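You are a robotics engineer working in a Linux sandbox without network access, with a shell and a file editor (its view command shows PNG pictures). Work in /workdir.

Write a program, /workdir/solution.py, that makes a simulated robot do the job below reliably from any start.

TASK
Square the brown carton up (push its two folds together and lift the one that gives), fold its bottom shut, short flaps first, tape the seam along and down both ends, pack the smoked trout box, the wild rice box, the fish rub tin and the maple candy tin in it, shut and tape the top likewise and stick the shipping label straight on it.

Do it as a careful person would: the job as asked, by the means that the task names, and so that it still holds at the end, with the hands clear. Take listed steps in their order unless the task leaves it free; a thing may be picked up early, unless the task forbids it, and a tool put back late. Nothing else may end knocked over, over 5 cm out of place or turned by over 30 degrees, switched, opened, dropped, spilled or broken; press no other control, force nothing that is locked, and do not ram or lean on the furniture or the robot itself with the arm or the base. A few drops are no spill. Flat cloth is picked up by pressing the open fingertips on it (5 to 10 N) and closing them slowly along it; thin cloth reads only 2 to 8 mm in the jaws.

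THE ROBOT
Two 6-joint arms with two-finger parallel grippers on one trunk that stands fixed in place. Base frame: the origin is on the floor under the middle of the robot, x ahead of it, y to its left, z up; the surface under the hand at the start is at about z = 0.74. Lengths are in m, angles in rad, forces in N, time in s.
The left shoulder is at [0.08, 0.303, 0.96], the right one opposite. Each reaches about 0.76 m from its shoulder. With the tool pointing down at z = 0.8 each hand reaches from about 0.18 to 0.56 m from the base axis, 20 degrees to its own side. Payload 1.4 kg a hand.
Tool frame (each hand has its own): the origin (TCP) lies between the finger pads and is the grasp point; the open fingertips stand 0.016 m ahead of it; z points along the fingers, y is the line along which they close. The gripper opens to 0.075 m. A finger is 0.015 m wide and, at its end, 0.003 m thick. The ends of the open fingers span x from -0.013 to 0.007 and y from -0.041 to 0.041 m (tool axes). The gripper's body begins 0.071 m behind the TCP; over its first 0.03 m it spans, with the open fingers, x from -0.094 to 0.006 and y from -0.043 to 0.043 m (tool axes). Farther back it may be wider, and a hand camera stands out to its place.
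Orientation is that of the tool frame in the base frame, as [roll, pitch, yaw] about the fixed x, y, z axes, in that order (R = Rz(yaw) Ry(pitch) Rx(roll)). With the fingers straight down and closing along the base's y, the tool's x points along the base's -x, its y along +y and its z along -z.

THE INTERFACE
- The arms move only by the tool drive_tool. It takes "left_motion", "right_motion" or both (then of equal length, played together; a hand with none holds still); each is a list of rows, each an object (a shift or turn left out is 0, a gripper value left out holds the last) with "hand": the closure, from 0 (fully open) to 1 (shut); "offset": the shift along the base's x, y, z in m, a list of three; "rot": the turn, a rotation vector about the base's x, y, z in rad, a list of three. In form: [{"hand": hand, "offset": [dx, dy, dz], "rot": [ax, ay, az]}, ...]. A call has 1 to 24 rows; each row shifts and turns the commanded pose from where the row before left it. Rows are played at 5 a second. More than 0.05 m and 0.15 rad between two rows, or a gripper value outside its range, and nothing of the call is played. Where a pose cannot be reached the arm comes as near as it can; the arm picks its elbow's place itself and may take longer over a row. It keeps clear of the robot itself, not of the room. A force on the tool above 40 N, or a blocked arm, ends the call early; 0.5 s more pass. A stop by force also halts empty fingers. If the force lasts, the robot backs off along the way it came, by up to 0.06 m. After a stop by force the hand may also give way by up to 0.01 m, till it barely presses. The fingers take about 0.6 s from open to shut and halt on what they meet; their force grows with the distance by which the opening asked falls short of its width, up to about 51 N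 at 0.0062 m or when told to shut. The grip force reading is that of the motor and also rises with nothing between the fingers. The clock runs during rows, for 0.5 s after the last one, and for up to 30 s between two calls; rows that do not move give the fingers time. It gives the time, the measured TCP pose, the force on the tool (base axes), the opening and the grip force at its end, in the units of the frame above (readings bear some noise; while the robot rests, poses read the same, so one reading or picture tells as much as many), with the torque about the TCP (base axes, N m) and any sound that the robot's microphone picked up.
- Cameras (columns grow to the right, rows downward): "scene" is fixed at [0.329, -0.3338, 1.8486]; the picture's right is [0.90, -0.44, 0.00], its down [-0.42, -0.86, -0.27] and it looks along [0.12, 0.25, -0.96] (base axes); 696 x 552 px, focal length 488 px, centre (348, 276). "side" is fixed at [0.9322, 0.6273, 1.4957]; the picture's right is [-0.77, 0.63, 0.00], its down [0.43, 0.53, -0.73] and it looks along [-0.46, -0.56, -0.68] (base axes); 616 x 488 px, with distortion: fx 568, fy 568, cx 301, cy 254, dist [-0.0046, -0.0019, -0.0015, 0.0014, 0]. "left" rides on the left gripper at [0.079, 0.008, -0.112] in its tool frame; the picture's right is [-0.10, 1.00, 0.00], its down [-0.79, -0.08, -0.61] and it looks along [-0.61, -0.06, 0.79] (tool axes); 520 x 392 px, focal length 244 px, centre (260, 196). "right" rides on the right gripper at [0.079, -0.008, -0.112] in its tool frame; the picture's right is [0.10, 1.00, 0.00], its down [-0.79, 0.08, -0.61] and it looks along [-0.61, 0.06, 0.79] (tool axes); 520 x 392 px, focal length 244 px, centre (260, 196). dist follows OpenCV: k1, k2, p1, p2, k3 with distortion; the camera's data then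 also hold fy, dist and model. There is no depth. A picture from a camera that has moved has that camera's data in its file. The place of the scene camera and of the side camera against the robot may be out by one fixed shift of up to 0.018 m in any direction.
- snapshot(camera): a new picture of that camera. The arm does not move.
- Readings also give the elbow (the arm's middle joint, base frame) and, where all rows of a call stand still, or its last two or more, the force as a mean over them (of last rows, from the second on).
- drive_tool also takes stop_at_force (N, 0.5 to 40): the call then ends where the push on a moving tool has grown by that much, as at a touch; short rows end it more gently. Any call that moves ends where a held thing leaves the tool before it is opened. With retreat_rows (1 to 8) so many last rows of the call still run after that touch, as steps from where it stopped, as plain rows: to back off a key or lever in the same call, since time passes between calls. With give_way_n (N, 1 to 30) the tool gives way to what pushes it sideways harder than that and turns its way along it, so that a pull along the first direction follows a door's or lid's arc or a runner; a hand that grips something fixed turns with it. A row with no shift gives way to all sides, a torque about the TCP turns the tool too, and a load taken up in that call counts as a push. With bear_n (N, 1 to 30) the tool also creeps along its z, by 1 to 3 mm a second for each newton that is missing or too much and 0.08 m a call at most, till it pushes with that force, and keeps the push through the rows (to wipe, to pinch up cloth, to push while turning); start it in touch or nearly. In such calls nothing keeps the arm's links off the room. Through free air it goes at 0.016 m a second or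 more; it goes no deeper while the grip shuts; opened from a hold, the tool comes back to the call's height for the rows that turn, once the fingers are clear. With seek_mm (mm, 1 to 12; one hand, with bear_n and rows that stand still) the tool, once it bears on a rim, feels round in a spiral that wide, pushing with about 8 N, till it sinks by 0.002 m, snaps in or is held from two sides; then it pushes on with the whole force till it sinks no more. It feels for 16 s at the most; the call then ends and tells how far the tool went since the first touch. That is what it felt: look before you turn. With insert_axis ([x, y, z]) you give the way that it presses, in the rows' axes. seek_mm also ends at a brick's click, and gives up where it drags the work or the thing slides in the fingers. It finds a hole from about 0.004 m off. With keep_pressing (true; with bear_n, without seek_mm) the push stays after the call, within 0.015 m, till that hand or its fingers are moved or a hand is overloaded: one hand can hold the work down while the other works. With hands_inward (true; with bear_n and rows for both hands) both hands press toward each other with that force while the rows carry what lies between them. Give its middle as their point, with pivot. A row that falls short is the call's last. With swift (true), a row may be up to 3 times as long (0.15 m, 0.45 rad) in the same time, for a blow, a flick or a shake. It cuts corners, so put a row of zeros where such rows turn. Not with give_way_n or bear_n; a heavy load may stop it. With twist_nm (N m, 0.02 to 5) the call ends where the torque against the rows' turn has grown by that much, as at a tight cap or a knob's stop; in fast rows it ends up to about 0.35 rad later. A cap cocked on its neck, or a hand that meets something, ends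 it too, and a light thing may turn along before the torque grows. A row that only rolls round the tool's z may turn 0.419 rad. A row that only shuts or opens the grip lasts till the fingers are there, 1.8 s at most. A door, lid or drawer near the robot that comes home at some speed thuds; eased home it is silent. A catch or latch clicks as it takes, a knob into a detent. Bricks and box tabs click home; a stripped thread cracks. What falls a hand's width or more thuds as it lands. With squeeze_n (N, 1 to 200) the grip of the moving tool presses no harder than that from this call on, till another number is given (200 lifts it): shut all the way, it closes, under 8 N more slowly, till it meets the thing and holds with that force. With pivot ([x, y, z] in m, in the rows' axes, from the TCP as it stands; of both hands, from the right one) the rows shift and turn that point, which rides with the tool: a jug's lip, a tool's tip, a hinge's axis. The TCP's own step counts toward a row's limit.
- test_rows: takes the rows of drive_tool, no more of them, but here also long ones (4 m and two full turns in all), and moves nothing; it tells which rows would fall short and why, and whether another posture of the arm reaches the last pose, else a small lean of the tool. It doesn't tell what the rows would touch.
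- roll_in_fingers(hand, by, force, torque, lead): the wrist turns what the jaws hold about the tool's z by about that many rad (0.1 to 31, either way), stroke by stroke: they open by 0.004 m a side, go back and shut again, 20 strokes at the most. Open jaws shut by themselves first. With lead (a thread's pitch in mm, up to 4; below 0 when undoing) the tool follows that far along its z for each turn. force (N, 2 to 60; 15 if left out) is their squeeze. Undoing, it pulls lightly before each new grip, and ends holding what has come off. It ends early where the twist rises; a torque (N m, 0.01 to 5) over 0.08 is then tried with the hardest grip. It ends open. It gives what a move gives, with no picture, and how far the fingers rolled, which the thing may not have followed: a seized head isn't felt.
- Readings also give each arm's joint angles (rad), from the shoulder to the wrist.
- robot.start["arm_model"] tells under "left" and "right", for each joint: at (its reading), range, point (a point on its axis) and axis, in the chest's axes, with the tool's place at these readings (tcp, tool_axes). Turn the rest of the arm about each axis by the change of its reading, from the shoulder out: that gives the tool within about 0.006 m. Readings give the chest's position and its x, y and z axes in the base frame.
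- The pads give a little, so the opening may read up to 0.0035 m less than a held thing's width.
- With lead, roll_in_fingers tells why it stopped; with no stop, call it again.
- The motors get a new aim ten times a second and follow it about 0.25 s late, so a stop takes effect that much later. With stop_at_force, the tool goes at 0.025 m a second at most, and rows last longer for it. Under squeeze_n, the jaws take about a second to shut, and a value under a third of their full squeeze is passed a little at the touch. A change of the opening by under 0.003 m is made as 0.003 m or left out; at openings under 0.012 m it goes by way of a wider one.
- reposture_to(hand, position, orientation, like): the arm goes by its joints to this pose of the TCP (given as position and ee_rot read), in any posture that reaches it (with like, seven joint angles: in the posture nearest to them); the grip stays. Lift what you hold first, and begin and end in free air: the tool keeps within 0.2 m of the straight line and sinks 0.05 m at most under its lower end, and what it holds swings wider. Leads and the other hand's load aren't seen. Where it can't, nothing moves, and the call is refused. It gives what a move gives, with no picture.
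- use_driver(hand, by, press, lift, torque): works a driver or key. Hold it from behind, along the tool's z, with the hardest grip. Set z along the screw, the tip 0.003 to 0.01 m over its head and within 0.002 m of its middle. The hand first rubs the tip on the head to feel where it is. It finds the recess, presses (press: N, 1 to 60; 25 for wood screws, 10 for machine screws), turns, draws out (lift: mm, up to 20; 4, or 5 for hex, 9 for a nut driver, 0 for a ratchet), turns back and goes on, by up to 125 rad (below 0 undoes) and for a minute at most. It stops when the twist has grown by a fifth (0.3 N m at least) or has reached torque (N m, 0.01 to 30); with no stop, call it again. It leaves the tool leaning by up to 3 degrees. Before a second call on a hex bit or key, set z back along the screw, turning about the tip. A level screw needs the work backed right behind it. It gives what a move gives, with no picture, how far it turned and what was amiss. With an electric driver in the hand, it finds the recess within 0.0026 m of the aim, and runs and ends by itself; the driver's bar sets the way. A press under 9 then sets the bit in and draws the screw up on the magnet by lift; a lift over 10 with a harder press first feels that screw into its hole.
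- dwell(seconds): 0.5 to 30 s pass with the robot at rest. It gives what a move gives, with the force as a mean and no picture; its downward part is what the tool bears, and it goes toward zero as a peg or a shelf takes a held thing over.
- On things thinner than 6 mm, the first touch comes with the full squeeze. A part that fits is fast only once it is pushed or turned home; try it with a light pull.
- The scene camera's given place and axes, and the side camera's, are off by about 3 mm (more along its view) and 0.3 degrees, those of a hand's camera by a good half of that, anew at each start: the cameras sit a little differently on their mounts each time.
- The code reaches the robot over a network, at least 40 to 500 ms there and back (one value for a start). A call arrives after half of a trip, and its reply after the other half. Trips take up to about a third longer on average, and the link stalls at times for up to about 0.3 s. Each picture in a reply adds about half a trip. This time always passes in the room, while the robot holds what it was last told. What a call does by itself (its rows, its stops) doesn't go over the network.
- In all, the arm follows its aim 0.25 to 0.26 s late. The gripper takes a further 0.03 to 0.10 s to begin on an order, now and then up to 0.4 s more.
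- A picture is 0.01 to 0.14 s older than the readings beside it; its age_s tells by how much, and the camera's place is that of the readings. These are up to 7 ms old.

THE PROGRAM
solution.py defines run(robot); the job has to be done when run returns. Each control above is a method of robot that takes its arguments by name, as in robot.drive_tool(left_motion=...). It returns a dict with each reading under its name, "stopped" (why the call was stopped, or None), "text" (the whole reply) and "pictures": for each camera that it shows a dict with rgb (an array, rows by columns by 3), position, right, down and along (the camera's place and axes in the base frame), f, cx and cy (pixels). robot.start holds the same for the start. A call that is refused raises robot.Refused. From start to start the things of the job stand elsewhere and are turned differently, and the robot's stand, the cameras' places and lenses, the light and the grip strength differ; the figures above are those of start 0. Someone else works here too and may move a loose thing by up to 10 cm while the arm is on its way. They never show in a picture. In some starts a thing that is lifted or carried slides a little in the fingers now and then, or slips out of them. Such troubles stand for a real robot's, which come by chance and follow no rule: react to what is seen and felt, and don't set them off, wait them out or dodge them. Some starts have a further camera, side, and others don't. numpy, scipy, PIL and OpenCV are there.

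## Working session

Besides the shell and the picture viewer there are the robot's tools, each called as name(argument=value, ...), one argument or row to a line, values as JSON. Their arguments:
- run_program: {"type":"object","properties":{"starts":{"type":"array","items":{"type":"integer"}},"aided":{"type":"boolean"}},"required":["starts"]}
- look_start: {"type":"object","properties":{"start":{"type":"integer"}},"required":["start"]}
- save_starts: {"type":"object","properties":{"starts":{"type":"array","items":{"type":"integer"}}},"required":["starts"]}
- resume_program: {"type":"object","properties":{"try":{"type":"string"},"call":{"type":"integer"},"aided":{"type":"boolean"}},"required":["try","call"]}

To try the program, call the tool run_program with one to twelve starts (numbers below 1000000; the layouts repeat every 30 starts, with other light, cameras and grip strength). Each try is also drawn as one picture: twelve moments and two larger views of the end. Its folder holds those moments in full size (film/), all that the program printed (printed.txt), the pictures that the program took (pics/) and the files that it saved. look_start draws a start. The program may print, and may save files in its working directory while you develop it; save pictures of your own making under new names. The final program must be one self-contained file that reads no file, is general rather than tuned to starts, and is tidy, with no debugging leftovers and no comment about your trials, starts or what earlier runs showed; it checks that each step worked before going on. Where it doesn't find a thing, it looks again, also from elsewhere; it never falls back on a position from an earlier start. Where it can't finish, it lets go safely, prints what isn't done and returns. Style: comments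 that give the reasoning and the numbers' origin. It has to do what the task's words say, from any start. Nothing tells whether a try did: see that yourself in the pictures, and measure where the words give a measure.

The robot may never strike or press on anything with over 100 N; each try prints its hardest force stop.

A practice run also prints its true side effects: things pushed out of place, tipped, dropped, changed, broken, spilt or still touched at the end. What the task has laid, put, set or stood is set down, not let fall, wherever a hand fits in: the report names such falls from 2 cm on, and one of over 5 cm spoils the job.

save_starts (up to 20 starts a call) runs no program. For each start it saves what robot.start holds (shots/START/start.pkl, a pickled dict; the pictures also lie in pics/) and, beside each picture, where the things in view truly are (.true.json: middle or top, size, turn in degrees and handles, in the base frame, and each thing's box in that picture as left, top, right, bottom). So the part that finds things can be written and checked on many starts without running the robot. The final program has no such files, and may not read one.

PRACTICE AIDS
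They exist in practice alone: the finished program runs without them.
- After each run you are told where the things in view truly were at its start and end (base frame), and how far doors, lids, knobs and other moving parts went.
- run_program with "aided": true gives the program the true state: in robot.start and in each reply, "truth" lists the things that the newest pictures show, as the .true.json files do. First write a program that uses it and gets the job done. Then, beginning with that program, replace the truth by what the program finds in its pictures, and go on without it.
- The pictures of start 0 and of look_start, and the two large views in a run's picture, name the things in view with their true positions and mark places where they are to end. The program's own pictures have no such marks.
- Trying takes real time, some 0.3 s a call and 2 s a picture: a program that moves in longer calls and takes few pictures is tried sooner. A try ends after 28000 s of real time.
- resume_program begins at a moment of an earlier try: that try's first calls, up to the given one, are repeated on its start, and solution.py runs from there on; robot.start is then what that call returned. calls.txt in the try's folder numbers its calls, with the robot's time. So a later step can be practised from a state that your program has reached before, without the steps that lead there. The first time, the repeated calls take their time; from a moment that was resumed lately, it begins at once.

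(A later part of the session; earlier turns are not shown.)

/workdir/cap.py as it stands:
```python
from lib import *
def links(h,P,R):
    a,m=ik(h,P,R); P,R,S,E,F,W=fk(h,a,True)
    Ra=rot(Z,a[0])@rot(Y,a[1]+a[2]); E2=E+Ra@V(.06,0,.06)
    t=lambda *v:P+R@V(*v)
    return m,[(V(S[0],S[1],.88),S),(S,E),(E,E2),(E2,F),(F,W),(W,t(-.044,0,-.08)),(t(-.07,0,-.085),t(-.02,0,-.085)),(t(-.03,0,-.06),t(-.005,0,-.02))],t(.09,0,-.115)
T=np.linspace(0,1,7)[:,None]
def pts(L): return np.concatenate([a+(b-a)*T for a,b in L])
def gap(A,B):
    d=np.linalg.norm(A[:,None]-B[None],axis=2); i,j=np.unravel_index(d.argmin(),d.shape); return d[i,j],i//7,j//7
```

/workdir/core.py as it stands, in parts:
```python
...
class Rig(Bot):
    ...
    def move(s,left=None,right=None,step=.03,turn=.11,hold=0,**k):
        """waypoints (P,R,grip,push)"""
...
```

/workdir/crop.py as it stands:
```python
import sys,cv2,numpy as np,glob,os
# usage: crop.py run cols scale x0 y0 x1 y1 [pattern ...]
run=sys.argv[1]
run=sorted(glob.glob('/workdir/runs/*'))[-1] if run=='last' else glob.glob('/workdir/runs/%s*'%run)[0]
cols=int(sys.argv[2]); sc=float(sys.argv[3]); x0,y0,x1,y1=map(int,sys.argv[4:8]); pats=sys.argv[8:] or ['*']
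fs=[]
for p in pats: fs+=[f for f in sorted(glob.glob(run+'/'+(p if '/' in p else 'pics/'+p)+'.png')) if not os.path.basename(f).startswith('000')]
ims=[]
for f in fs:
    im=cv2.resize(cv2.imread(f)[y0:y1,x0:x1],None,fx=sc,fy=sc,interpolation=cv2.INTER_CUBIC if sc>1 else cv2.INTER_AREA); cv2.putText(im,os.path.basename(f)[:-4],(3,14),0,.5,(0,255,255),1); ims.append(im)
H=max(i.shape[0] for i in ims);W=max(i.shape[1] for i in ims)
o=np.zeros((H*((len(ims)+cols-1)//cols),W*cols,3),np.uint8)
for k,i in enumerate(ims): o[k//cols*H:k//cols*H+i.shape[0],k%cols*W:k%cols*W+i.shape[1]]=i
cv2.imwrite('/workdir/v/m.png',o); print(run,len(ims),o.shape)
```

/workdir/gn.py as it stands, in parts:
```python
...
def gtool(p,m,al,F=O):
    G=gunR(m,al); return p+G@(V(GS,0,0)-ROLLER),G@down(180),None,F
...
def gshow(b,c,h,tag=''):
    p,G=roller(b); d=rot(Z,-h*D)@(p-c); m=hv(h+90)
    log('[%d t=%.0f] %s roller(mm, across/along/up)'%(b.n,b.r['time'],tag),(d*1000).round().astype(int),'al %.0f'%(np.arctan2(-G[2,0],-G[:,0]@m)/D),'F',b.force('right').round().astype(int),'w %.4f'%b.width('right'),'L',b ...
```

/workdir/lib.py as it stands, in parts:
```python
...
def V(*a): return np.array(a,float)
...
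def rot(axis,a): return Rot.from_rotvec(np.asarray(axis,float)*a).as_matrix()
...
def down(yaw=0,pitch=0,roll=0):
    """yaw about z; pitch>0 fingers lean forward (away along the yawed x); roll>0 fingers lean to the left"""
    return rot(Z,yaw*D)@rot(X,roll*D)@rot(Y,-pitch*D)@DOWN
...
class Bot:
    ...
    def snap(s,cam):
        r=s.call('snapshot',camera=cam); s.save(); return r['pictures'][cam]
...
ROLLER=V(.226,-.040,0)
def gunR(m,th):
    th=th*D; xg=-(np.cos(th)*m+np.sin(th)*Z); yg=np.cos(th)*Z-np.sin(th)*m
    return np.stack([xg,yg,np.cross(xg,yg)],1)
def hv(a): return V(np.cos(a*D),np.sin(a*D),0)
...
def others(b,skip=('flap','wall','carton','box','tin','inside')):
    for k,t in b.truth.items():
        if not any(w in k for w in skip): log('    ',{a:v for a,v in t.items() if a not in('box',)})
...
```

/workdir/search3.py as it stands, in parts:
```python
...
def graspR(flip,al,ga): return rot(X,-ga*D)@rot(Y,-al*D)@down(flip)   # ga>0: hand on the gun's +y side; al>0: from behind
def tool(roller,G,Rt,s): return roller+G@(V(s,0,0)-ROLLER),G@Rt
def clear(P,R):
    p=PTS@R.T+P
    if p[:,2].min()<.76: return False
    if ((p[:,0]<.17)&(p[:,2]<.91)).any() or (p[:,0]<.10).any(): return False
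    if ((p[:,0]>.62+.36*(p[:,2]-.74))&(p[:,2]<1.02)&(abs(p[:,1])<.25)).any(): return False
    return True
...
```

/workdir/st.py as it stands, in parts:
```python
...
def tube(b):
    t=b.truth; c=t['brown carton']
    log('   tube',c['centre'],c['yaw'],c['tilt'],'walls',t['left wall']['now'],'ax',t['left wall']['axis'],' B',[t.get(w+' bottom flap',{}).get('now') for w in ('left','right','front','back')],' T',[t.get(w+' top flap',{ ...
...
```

```bash
cd /workdir && cat lay.py | head -40; ls v; python3 - <<'E'
import json,glob
for s in range(30):
    T={}
    for f in glob.glob(f'/workdir/shots/{s}/pics/*.true.json'):
        for t in json.load(open(f))['things']: T[t['name']]=t
    f=lambda n:'%6.3f %6.3f %4d'%(*T[n]['centre'][:2],T[n]['yaw']) if n in T else ' '*18
    print('%2d'%s,'cart',f('brown carton'),'| gun',f('blue tape gun'),'| lab',f('shipping label'),'| feed',f('label feeder'),'|',[k for k in T if not any(w in k for w in ('carton','gun','label','box','tin'))], 'side' if glob.glob(f'/workdir/shots/{s}/pics/*side.png') else '')
E
```

```text
import pickle,numpy as np,cv2
T=pickle.load(open('truth0.pkl','rb'))
S=260
def px(p): return (int((.7-p[1])*S),int((1.0-p[0])*S))
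def rect(c,sx,sy,yaw):
    a=np.radians(yaw); R=np.array([[np.cos(a),-np.sin(a)],[np.sin(a),np.cos(a)]])
    return [np.array(c[:2])+R@np.array(v)*1 for v in ((sx/2,sy/2),(-sx/2,sy/2),(-sx/2,-sy/2),(sx/2,-sy/2))]
out=[]
for s in range(30):
    im=np.full((int(.9*S),int(1.5*S),3),255,np.uint8); t={k['name']:k for k in (T[s] if isinstance(T[s],list) else T[s].values())}
    for x in (.2,.4,.6,.8): cv2.line(im,px((x,.7)),px((x,-.8)),(225,225,225))
    for y in (-.6,-.3,0,.3,.6): cv2.line(im,px((0,y)),px((1,y)),(225,225,225))
    def poly(p,c): cv2.fillPoly(im,[np.array([px(q) for q in p])],c)
    for n,k in t.items():
        if n=='brown carton':
            a=np.radians(k['yaw']); u=np.array([np.cos(a),np.sin(a)]); poly(rect(np.array(k['centre'][:2])+.08*u,.38,.26,k['yaw']),(110,160,200)); cv2.circle(im,px(k['centre']),2,(0,0,0),-1)
        elif 'box' in n and 'size' in k: poly(rect(k['centre'],*k['size'][:2],k['yaw']),(0,0,200) if 'trout' in n else (0,130,0))
        elif 'tin' in n and 'size' in k: cv2.circle(im,px(k['centre']),int(.0265*S),(0,200,230) if 'fish' in n else (200,0,0),-1)
        elif 'label' in n: poly(rect(k['centre'],*k['size'][:2],k['yaw']),(90,90,90))
        elif 'gun' in n:
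            a=np.radians(k['yaw']); R=np.array([[np.cos(a),-np.sin(a)],[np.sin(a),np.cos(a)]]); h=np.array(k['handles'][0][:2])
            poly(rect(h,.13,.024,k['yaw']),(200,100,0)); cv2.circle(im,px(h+R@[.121,.019]),int(.055*S),(0,120,240),-1); cv2.line(im,px(h+R@[.121,0]),px(h+R@[.226,-.04]),(0,0,0),6)
    cv2.putText(im,str(s),(3,15),0,.5,(0,0,0),1); cv2.rectangle(im,(0,0),im.shape[1::-1],(0,0,0)); out.append(im)
cv2.imwrite('v/m.png',np.vstack([np.hstack(out[i:i+5]) for i in range(0,30,5)]))
a.png
b.png
c.png
m.png
 0 cart  0.484  0.089 -100 | gun  0.510 -0.295   -8 | lab  0.385 -0.496  -65 | feed                    | [] side
 1 cart  0.499 -0.005 -125 | gun  0.521 -0.344  -10 | lab  0.434 -0.541  -64 | feed                    | [] side
 2 cart  0.442 -0.006  -77 | gun  0.405 -0.379    1 | lab  0.552 -0.555 -110 | feed  0.577 -0.564 -110 | [] side
 3 cart  0.330  0.155  -81 | gun  0.430 -0.203    1 | lab  0.550 -0.364  -86 | feed                    | [] side
 4 cart  0.456  0.113  -69 | gun                    | lab  0.581 -0.513  -94 | feed                    | [] side
 5 cart                    | gun  0.431 -0.237    3 | lab  0.365 -0.429 -109 | feed                    | [] side
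 6 cart  0.468  0.098  -81 | gun  0.432 -0.274   22 | lab  0.374 -0.471  -88 | feed                    | [] side
 7 cart  0.429  0.000  -81 | gun                    | lab  0.381 -0.528  -74 | feed                    | [] side
 8 cart  0.382 -0.035 -119 | gun  0.424 -0.328   -6 | lab  0.325 -0.566 -110 | feed                    | [] side
 9 cart                    | gun                    | lab  0.437 -0.427  -93 | feed                    | [] side
10 cart  0.398  0.083  -86 | gun  0.547 -0.233    3 | lab  0.397 -0.430 -128 | feed                    | [] side
11 cart  0.405 -0.051  -86 | gun                    | lab  0.423 -0.573  -98 | feed                    | [] side
12 cart  0.430  0.050  -90 | gun                    | lab  0.435 -0.480  -90 | feed                    | [] side
13 cart  0.312  0.102  -63 | gun  0.415 -0.248    3 | lab  0.328 -0.447  -62 | feed                    | [] side
14 cart  0.477  0.002  -85 | gun  0.554 -0.342   -1 | lab  0.649 -0.559  -86 | feed                    | [] side
15 cart                    | gun  0.474 -0.266   10 | lab  0.572 -0.449 -114 | feed                    | [] side
16 cart  0.380  0.100  -90 | gun  0.379 -0.270    0 | lab  0.385 -0.430  -90 | feed  0.411 -0.430  -90 | [] side
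17 cart  0.480  0.000  -90 | gun                    | lab  0.485 -0.530  -90 | feed                    | [] side
18 cart  0.497 -0.032  -91 | gun  0.452 -0.397    9 | lab  0.367 -0.617  -50 | feed                    | [] side
19 cart  0.298  0.118  -74 | gun  0.369 -0.238   -6 | lab  0.459 -0.416 -112 | feed                    | [] side
20 cart  0.410  0.003  -60 | gun  0.532 -0.341   -1 | lab  0.352 -0.522 -109 | feed  0.377 -0.530 -109 | [] side
21 cart  0.421  0.097   12 | gun  0.527 -0.189   24 | lab  0.437 -0.432  -69 | feed                    | [] side
22 cart  0.485  0.127 -174 | gun                    | lab  0.385 -0.380  -90 | feed                    | [] side
23 cart  0.488  0.127  -82 | gun  0.422 -0.255  -23 | lab  0.354 -0.459  -85 | feed                    | [] side
24 cart  0.363  0.120  -88 | gun  0.442 -0.299    6 | lab  0.364 -0.497  -57 | feed                    | [] side
25 cart  0.430  0.041  -98 | gun  0.406 -0.326   -1 | lab  0.417 -0.528  -64 | feed                    | [] side
26 cart  0.552  0.157  -94 | gun  0.479 -0.220    0 | lab  0.485 -0.380  -90 | feed                    | [] side
27 cart  0.422  0.105  -82 | gun                    | lab  0.515 -0.453 -113 | feed                    | [] side
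28 cart  0.493 -0.050  -88 | gun  0.450 -0.386    0 | lab  0.574 -0.583 -114 | feed                    | [] side
29 cart  0.530  0.150  -90 | gun  0.529 -0.220    0 | lab  0.535 -0.380  -90 | feed                    | [] side
```

```bash
cd /workdir && cat > /tmp/a.py <<'E'
from search3 import *
from cap import *
def holder(c,h):
    out=[]
    for s,ac in ((.07,.05),(.07,-.05),(.02,.05),(.02,-.05)):
        p=c+hv(h+90)*s+hv(h)*ac
        for dr in (-90,-60,-30,0):
          for pitch in (20,35,50):
            for yw in (0,90):
                R=down(dr,pitch)@rot(Z,yw*D); P=p-R@V(0,0,.016); m,L,cam=links('left',P,R)
                if m>.15 and cam[2]>c[2]+.02: out.append(((s,ac,dr,pitch,yw),pts(L),cam))
    return out
for be,gs in ((0,.03),(0,.05),(-12,.04)):
  Rt=graspR(180,be,0)
  for psi in (90,100,110):
    m=hv(psi)
    for cx,cy in ((.46,-.06),(.46,-.12),(.46,-.18)):
      o=''
      for top in (.924,.845):
        c=V(cx,cy,top); Hs=holder(c,psi-90); G=np.ones(len(Hs)); als=[]
        tab=[]
        for dz in (-.01,-.05):
          row=[]
          for al in (0,10,20,30,40):
            p=c+m*.128+Z*dz; G=gunR(m,al); P,R=tool(p,G,Rt,gs); mg,L,cam=links('right',P,R); g=np.zeros(len(Hs))
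            A=pts(L); roll=p+G@(V(.121,.019,0)-ROLLER); hd=pts([(p+G@(V(-.065,0,0)-ROLLER),p+G@(V(.065,0,0)-ROLLER))])
            d=(A-c)@rot(Z,(psi-90)*D); dc=np.linalg.norm(np.maximum(np.c_[abs(d[:,0])-.08,abs(d[:,1])-.11,d[:,2]],0),axis=1)[:42].min()
            if mg>.06 and clear(P,R) and dc>.065:
              for i,(k,B,cm) in enumerate(Hs):
                if np.linalg.norm(B-roll,axis=1).min()<.10 or gap(hd,B)[0]<.08 or np.linalg.norm(cm-roll)<.085: continue
                g[i]=gap(A,B)[0]
            row.append(g)
          tab.append(row)
        tab=np.array(tab); s=tab.max(1).min(0); i=s.argmax()
        o+='  %.3f al%s %s'%(s[i],tab[:,:,i].argmax(1)*10,Hs[i][0])
      print(be,gs,psi,cx,cy,o)
E
time ./py /tmp/a.py
```

```text
0 0.03 90 0.46 -0.06   0.112 al[40 40] (0.07, -0.05, -60, 20, 0)  0.155 al[30 30] (0.07, -0.05, -60, 20, 0)
0 0.03 90 0.46 -0.12   0.180 al[0 0] (0.07, -0.05, -60, 35, 0)  0.189 al[ 0 10] (0.07, -0.05, -60, 20, 0)
0 0.03 90 0.46 -0.18   0.146 al[0 0] (0.07, 0.05, -60, 35, 90)  0.145 al[0 0] (0.07, 0.05, -60, 35, 90)
0 0.03 100 0.46 -0.06   0.152 al[0 0] (0.02, -0.05, -60, 35, 90)  0.159 al[10 20] (0.02, -0.05, -60, 35, 0)
0 0.03 100 0.46 -0.12   0.162 al[0 0] (0.07, -0.05, -60, 35, 0)  0.173 al[ 0 10] (0.07, 0.05, -30, 35, 0)
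0 0.03 100 0.46 -0.18   0.162 al[0 0] (0.07, 0.05, -60, 35, 90)  0.158 al[0 0] (0.07, 0.05, -60, 35, 90)
0 0.03 110 0.46 -0.06   0.123 al[30 40] (0.07, -0.05, -30, 35, 0)  0.132 al[30 30] (0.07, -0.05, -30, 35, 0)
0 0.03 110 0.46 -0.12   0.144 al[ 0 10] (0.07, 0.05, -60, 35, 90)  0.141 al[20 30] (0.02, 0.05, -60, 35, 90)
0 0.03 110 0.46 -0.18   0.172 al[ 0 10] (0.07, 0.05, -60, 35, 90)  0.145 al[20 30] (0.02, 0.05, -60, 35, 90)
0 0.05 90 0.46 -0.06   0.140 al[30 30] (0.07, -0.05, -30, 20, 0)  0.149 al[30 30] (0.07, -0.05, -60, 20, 0)
0 0.05 90 0.46 -0.12   0.176 al[0 0] (0.07, 0.05, -60, 35, 90)  0.184 al[0 0] (0.07, 0.05, -30, 35, 0)
0 0.05 90 0.46 -0.18   0.145 al[0 0] (0.07, 0.05, -60, 35, 90)  0.140 al[0 0] (0.07, 0.05, -60, 35, 90)
0 0.05 100 0.46 -0.06   0.159 al[ 0 10] (0.07, -0.05, -30, 35, 0)  0.168 al[10 20] (0.07, -0.05, -30, 20, 0)
0 0.05 100 0.46 -0.12   0.164 al[0 0] (0.07, -0.05, -60, 35, 0)  0.183 al[0 0] (0.07, 0.05, -30, 35, 0)
0 0.05 100 0.46 -0.18   0.167 al[0 0] (0.07, 0.05, -60, 35, 90)  0.155 al[0 0] (0.07, 0.05, -60, 35, 90)
0 0.05 110 0.46 -0.06   0.138 al[30 30] (0.07, -0.05, -30, 35, 0)  0.143 al[10 40] (0.07, -0.05, 0, 20, 0)
0 0.05 110 0.46 -0.12   0.160 al[ 0 10] (0.07, 0.05, -60, 35, 90)  0.166 al[10 30] (0.02, 0.05, -60, 35, 90)
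0 0.05 110 0.46 -0.18   0.184 al[ 0 10] (0.07, 0.05, -60, 35, 90)  0.166 al[10 30] (0.07, 0.05, -60, 20, 90)
-12 0.04 90 0.46 -0.06   0.172 al[10 10] (0.02, -0.05, -60, 35, 0)  0.191 al[10 20] (0.07, 0.05, -30, 35, 0)
-12 0.04 90 0.46 -0.12   0.171 al[0 0] (0.07, 0.05, -60, 35, 90)  0.179 al[0 0] (0.07, 0.05, -30, 35, 0)
-12 0.04 90 0.46 -0.18   0.148 al[0 0] (0.07, 0.05, -60, 35, 90)  0.139 al[0 0] (0.07, 0.05, -60, 35, 90)
-12 0.04 100 0.46 -0.06   0.164 al[ 0 10] (0.07, -0.05, -60, 35, 0)  0.175 al[10 20] (0.07, -0.05, -60, 20, 0)
-12 0.04 100 0.46 -0.12   0.175 al[0 0] (0.07, 0.05, -60, 35, 90)  0.187 al[0 0] (0.07, 0.05, -30, 35, 0)
-12 0.04 100 0.46 -0.18   0.174 al[10 10] (0.07, 0.05, -60, 35, 90)  0.156 al[0 0] (0.07, 0.05, -60, 35, 90)
-12 0.04 110 0.46 -0.06   0.152 al[30 20] (0.07, -0.05, -30, 35, 0)  0.160 al[40 30] (0.07, -0.05, -30, 20, 0)
-12 0.04 110 0.46 -0.12   0.176 al[ 0 10] (0.07, 0.05, -60, 35, 90)  0.166 al[20 30] (0.02, 0.05, -60, 35, 90)
-12 0.04 110 0.46 -0.18   0.188 al[ 0 10] (0.07, 0.05, -60, 35, 90)  0.000 al[20  0] (0.07, 0.05, -90, 35, 0)
real	0m5.106s
user	0m5.121s
sys	0m0.121s
```

```bash
cd /workdir && cat > solution.py <<'E'
import sys; sys.path.insert(0,'/workdir')
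from gn import *
def run(robot):
  try:
    b=Rig(robot,'/workdir/runs/049_start0/state_128.pkl')
    c,h=V(.457,-.045,.924),11; m=hv(h+90)
    def go(s,z,al,Fm,Fz):
        b.move(right=[gtool(c+m*s+Z*z,m,al,m*Fm+Z*Fz)],step=.012,turn=.06); gshow(b,c,h,(s,z)); tube(b)
    go(-.12,-.055,122,0,0); go(-.117,-.055,122,4.5,0); go(-.117,-.025,122,4.5,0); b.snap('scene')
    go(-.117,-.025,122,6,0); go(-.117,-.01,122,6,0); b.snap('scene'); others(b)
    go(-.117,0,120,6,0)
    go(-.112,.009,112,4,-4); go(-.10,.012,100,1,-7); go(-.06,.012,85,.5,-7); go(-.02,.012,80,.5,-7); b.snap('scene')
  except Exception:
    import traceback; log(traceback.format_exc()[-300:])
E
```

```text
(no output)
```

resume_program(
  try="049_start0",
  call=128,
  aided=true,
)

```text
start 0: the program ran to its end; ended at 243 s after 13 calls; force stops 0; side effects: post carton back bottom is still touched; post carton front bottom is still touched; post gun is still touched; picture: runs/054_start0/film.png
truly, at the start (base frame, m): brown carton middle [0.484, 0.089, 0.742], turned -100.0 degrees; smoked trout box middle [0.32, 0.256, 0.754], turned 103.0 degrees; brown carton inside top [0.441, 0.097, 0.823], turned -100.0 degrees; wild rice box middle [0.38, 0.427, 0.758], turned 137.0 degrees; fish rub tin middle [0.491, 0.428, 0.759], turned 173.0 degrees; maple candy tin middle [0.535, 0.306, 0.759], turned -6.0 degrees; shipping label middle [0.385, -0.496, 0.815], turned -65.0 degrees; brown carton back bottom flap middle [0.366, -0.052, 0.751], turned to 0.0 degrees (shut 90.0, open 0.0); brown carton back wall middle [0.456, -0.068, 0.751], turned to 178.0 degrees (shut 90.0, open 0.0); brown carton front bottom flap middle [0.395, 0.105, 0.742], turned to 0.0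 degrees (shut 90.0, open 0.0); brown carton left bottom flap middle [0.404, 0.134, 0.748], turned to 0.0 degrees (shut 90.0, open 0.0); brown carton left wall middle [0.49, 0.119, 0.748], turned to 2.0 degrees (shut 90.0, open 0.0); brown carton back top flap middle [0.546, -0.084, 0.751], turned to 0.0 degrees (shut 90.0, open 0.0); brown carton front top flap middle [0.574, 0.073, 0.742], turned to 0.0 degrees (shut 90.0, open 0.0); brown carton left top flap middle [0.576, 0.104, 0.748], turned to 0.0 degrees (shut 90.0, open 0.0); blue tape gun middle [0.51, -0.295, 0.769], turned -8.0 degrees
truly, at the end (base frame, m): brown carton middle [0.376, -0.057, 0.875], turned -79.0 degrees; smoked trout box middle [0.32, 0.256, 0.754], turned 103.0 degrees; brown carton inside top [0.456, -0.039, 0.919], turned -79.0 degrees; wild rice box middle [0.38, 0.427, 0.758], turned 137.0 degrees; fish rub tin middle [0.491, 0.428, 0.759], turned 173.0 degrees; maple candy tin middle [0.535, 0.306, 0.759], turned -6.0 degrees; shipping label middle [0.385, -0.496, 0.815], turned -65.0 degrees; brown carton left bottom flap middle [0.442, 0.031, 0.915], turned to 95.3 degrees (shut 90.0, open 0.0); brown carton front bottom flap middle [0.415, -0.047, 0.925], turned to 90.6 degrees (shut 90.0, open 0.0); brown carton back bottom flap middle [0.496, -0.03, 0.925], turned to 90.3 degrees (shut 90.0, open 0.0); blue tape gun middle [0.453, -0.161, 1.02], turned -106.0 degrees; brown carton left wall middle [0.434, 0.069, 0.871], turned to 90.1 degrees (shut 90.0, open 0.0); brown carton right bottom flap middle [0.47, -0.109, 0.92], turned to 95.8 degrees (shut 90.0, open 0.0); brown carton back wall middle [0.536, -0.024, 0.875], turned to 89.9 degrees (shut 90.0, open 0.0);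 brown carton left top flap middle [0.435, 0.067, 0.784], turned to -0.0 degrees (shut 90.0, open 0.0); brown carton right wall middle [0.478, -0.15, 0.878], turned to 90.1 degrees (shut 90.0, open 0.0)
truly, parts that move: brown carton back bottom flap turns from 90 (shut) to 0 (open) degrees: 0 at the start, 0 to 90.5 on the way, 90.3 at the end; brown carton back wall turns from 90 (shut) to 0 (open) degrees: 178 at the start, 89.8 to 178 on the way, 89.9 at the end; brown carton front bottom flap turns from 90 (shut) to 0 (open) degrees: 0 at the start, 0 to 90.6 on the way, 90.6 at the end; brown carton left bottom flap turns from 90 (shut) to 0 (open) degrees: 0 at the start, 0 to 95.3 on the way, 95.3 at the end; brown carton left wall turns from 90 (shut) to 0 (open) degrees: 2 at the start, 2 to 90.2 on the way, 90.1 at the end; brown carton back top flap turns from 90 (shut) to 0 (open) degrees: 0 at the start, 0 to 0 on the way, 0 at the end; brown carton front top flap turns from 90 (shut) to 0 (open) degrees: 0 at the start, 0 to 1.2 on the way, 1.2 at the end; brown carton left top flap turns from 90 (shut) to 0 (open) degrees: 0 at the start, 0 to 0 on the way, -0 at the end
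```

```bash
cd /workdir && ./l; python3 crop.py last 4 3 290 210 450 390 '*scene'
```

```text
/workdir/runs/054_start0
[129 t=227] (-0.12, -0.055) roller(mm, across/along/up) [   2 -120  -55] al 123 F [ 3 -1 -6] w 0.0217 L [0.433 0.013 0.929] ## [0.377, -0.061, 0.871] -79.0 90 walls 90.2   B [95.3, 95.8, 90.6, 90.5]
[130 t=228] (-0.117, -0.055) roller(mm, across/along/up) [  -3 -114  -54] al 123 F [ 3 -7 -4] w 0.0217 L [0.433 0.013 0.929] ## [0.377, -0.061, 0.871] -79.0 90 walls 90.2   B [95.3, 95.8, 90.6, 90.5]
[131 t=230] (-0.117, -0.025) roller(mm, across/along/up) [  -4 -114  -29] al 122 F [ 0 -3 -6] w 0.0217 L [0.433 0.013 0.929] ## [0.377, -0.061, 0.871] -79.0 90 walls 90.2   B [95.3, 95.8, 90.6, 90.5]
  >> ['heard: rip']
[133 t=231] (-0.117, -0.025) roller(mm, across/along/up) [  -4 -113  -29] al 123 F [ 0 -4 -5] w 0.0217 L [0.433 0.013 0.929] ## [0.377, -0.061, 0.871] -79.0 90 walls 90.2   B [95.3, 95.8, 90.6, 90.5]
  >> ['heard: rip']
[134 t=232] (-0.117, -0.01) roller(mm, across/along/up) [  -4 -113  -17] al 122 F [ 2 -4 -7] w 0.0217 L [0.433 0.013 0.929] ## [0.377, -0.061, 0.871] -79.0 90 walls 90.1   B [95.3, 95.8, 90.6, 90.5]
     {'name': 'shipping label', 'centre': [0.385, -0.496, 0.815], 'size': [0.076, 0.114, 0.0], 'yaw': -65.0, 'tilt': 0, 'foot_top_z': [0.814, 0.816]}
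     {'name': 'blue tape gun', 'centre': [0.502, -0.279, 0.992], 'size': [0.307, 0.125, 0.058], 'yaw': 98.0, 'tilt': 91, 'foot_top_z': [0.827, 1.158], 'handles': [[0.505, -0.31, 1.083]]}
     {'name': 'label feeder', 'centre': [0.409, -0.485, 0.777], 'size': [0.12, 0.118, 0.075], 'yaw': -65.0, 'tilt': 0, 'foot_top_z': [0.74, 0.815]}
  >> ['heard: rip']
[136 t=234] (-0.117, 0) roller(mm, across/along/up) [  -4 -112   -5] al 121 F [ 0 -6 -7] w 0.0217 L [0.433 0.013 0.929] ## [0.377, -0.061, 0.871] -79.0 90 walls 90.1   B [95.3, 95.8, 90.6, 90.5]
  >> ['heard: rip']
[137 t=236] (-0.112, 0.009) roller(mm, across/along/up) [ -23 -111  -27] al 112 F [ 1 -4 -7] w 0.0217 L [0.433 0.013 0.929] ## [0.377, -0.061, 0.871] -79.0 90 walls 90.1   B [95.3, 95.8, 90.6, 90.5]
  >> ['heard: snap']
[138 t=238] (-0.1, 0.012) roller(mm, across/along/up) [ -53 -110  -58] al 98 F [ 1 -2 -8] w 0.0217 L [0.433 0.013 0.929] ## [0.377, -0.061, 0.871] -79.0 90 walls 90.1   B [95.3, 95.8, 90.6, 90.5]
[139 t=240] (-0.06, 0.012) roller(mm, across/along/up) [ -58 -106  -61] al 78 F [-1 -4 -5] w 0.0217 L [0.433 0.013 0.929] ## [0.376, -0.061, 0.871] -79.0 90 walls 90.1   B [95.3, 95.8, 90.6, 90.5]
[140 t=242] (-0.02, 0.012) roller(mm, across/along/up) [ -57 -105  -52] al 68 F [ -2 -11  -7] w 0.0217 L [0.434 0.013 0.931] ## [0.376, -0.057, 0.875] -79.0 90 walls 90.1   B [95.3, 95.8, 90.6, 90.3]
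/workdir/runs/054_start0 4 (540, 1920, 3)
```

View /workdir/v/m.png

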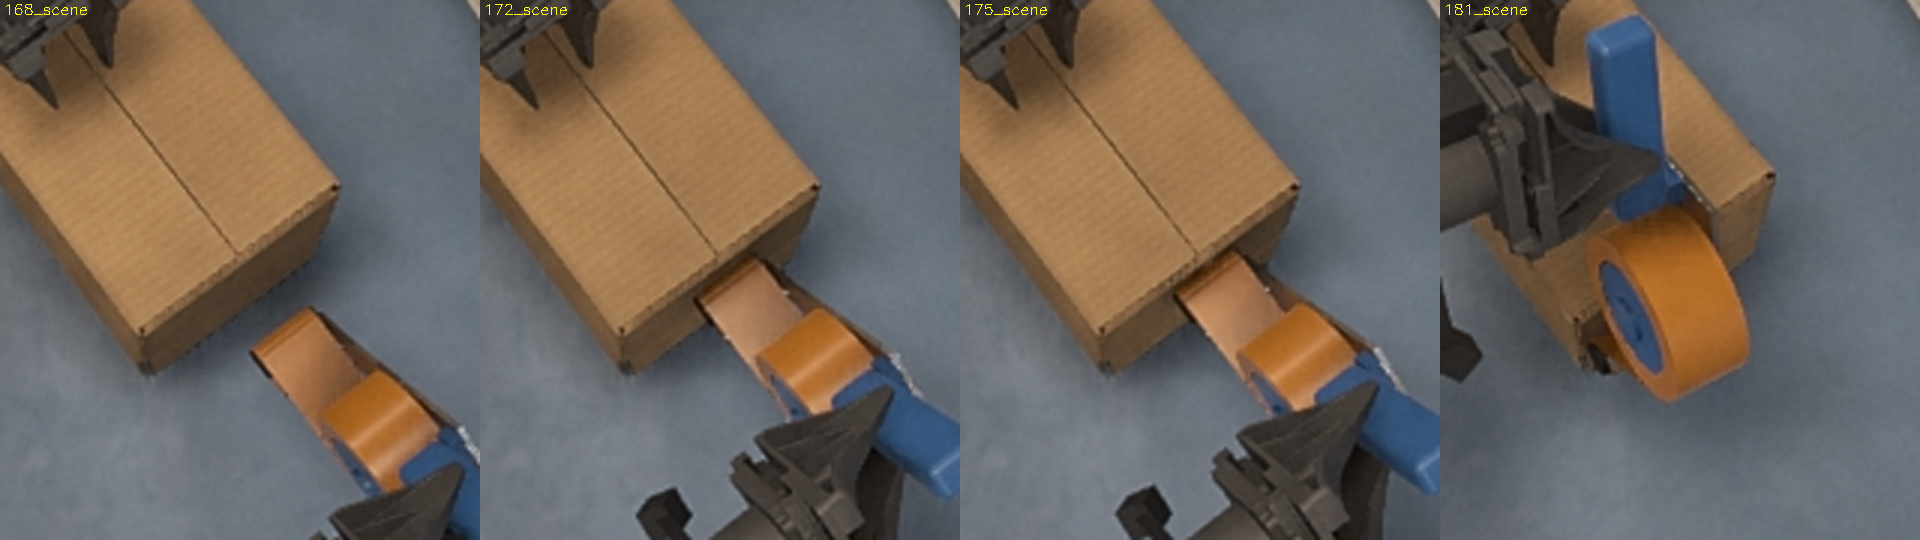

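```bash
cd /workdir && wc -l *.py
```

```text
   19 cam.py
   10 cap.py
   85 core.py
   14 crop.py
   33 fl.py
   21 gn.py
   13 ident.py
   24 lay.py
  172 lib.py
   16 mont.py
   34 search.py
   12 search2.py
   39 search3.py
   14 solution.py
   81 st.py
  587 total
```

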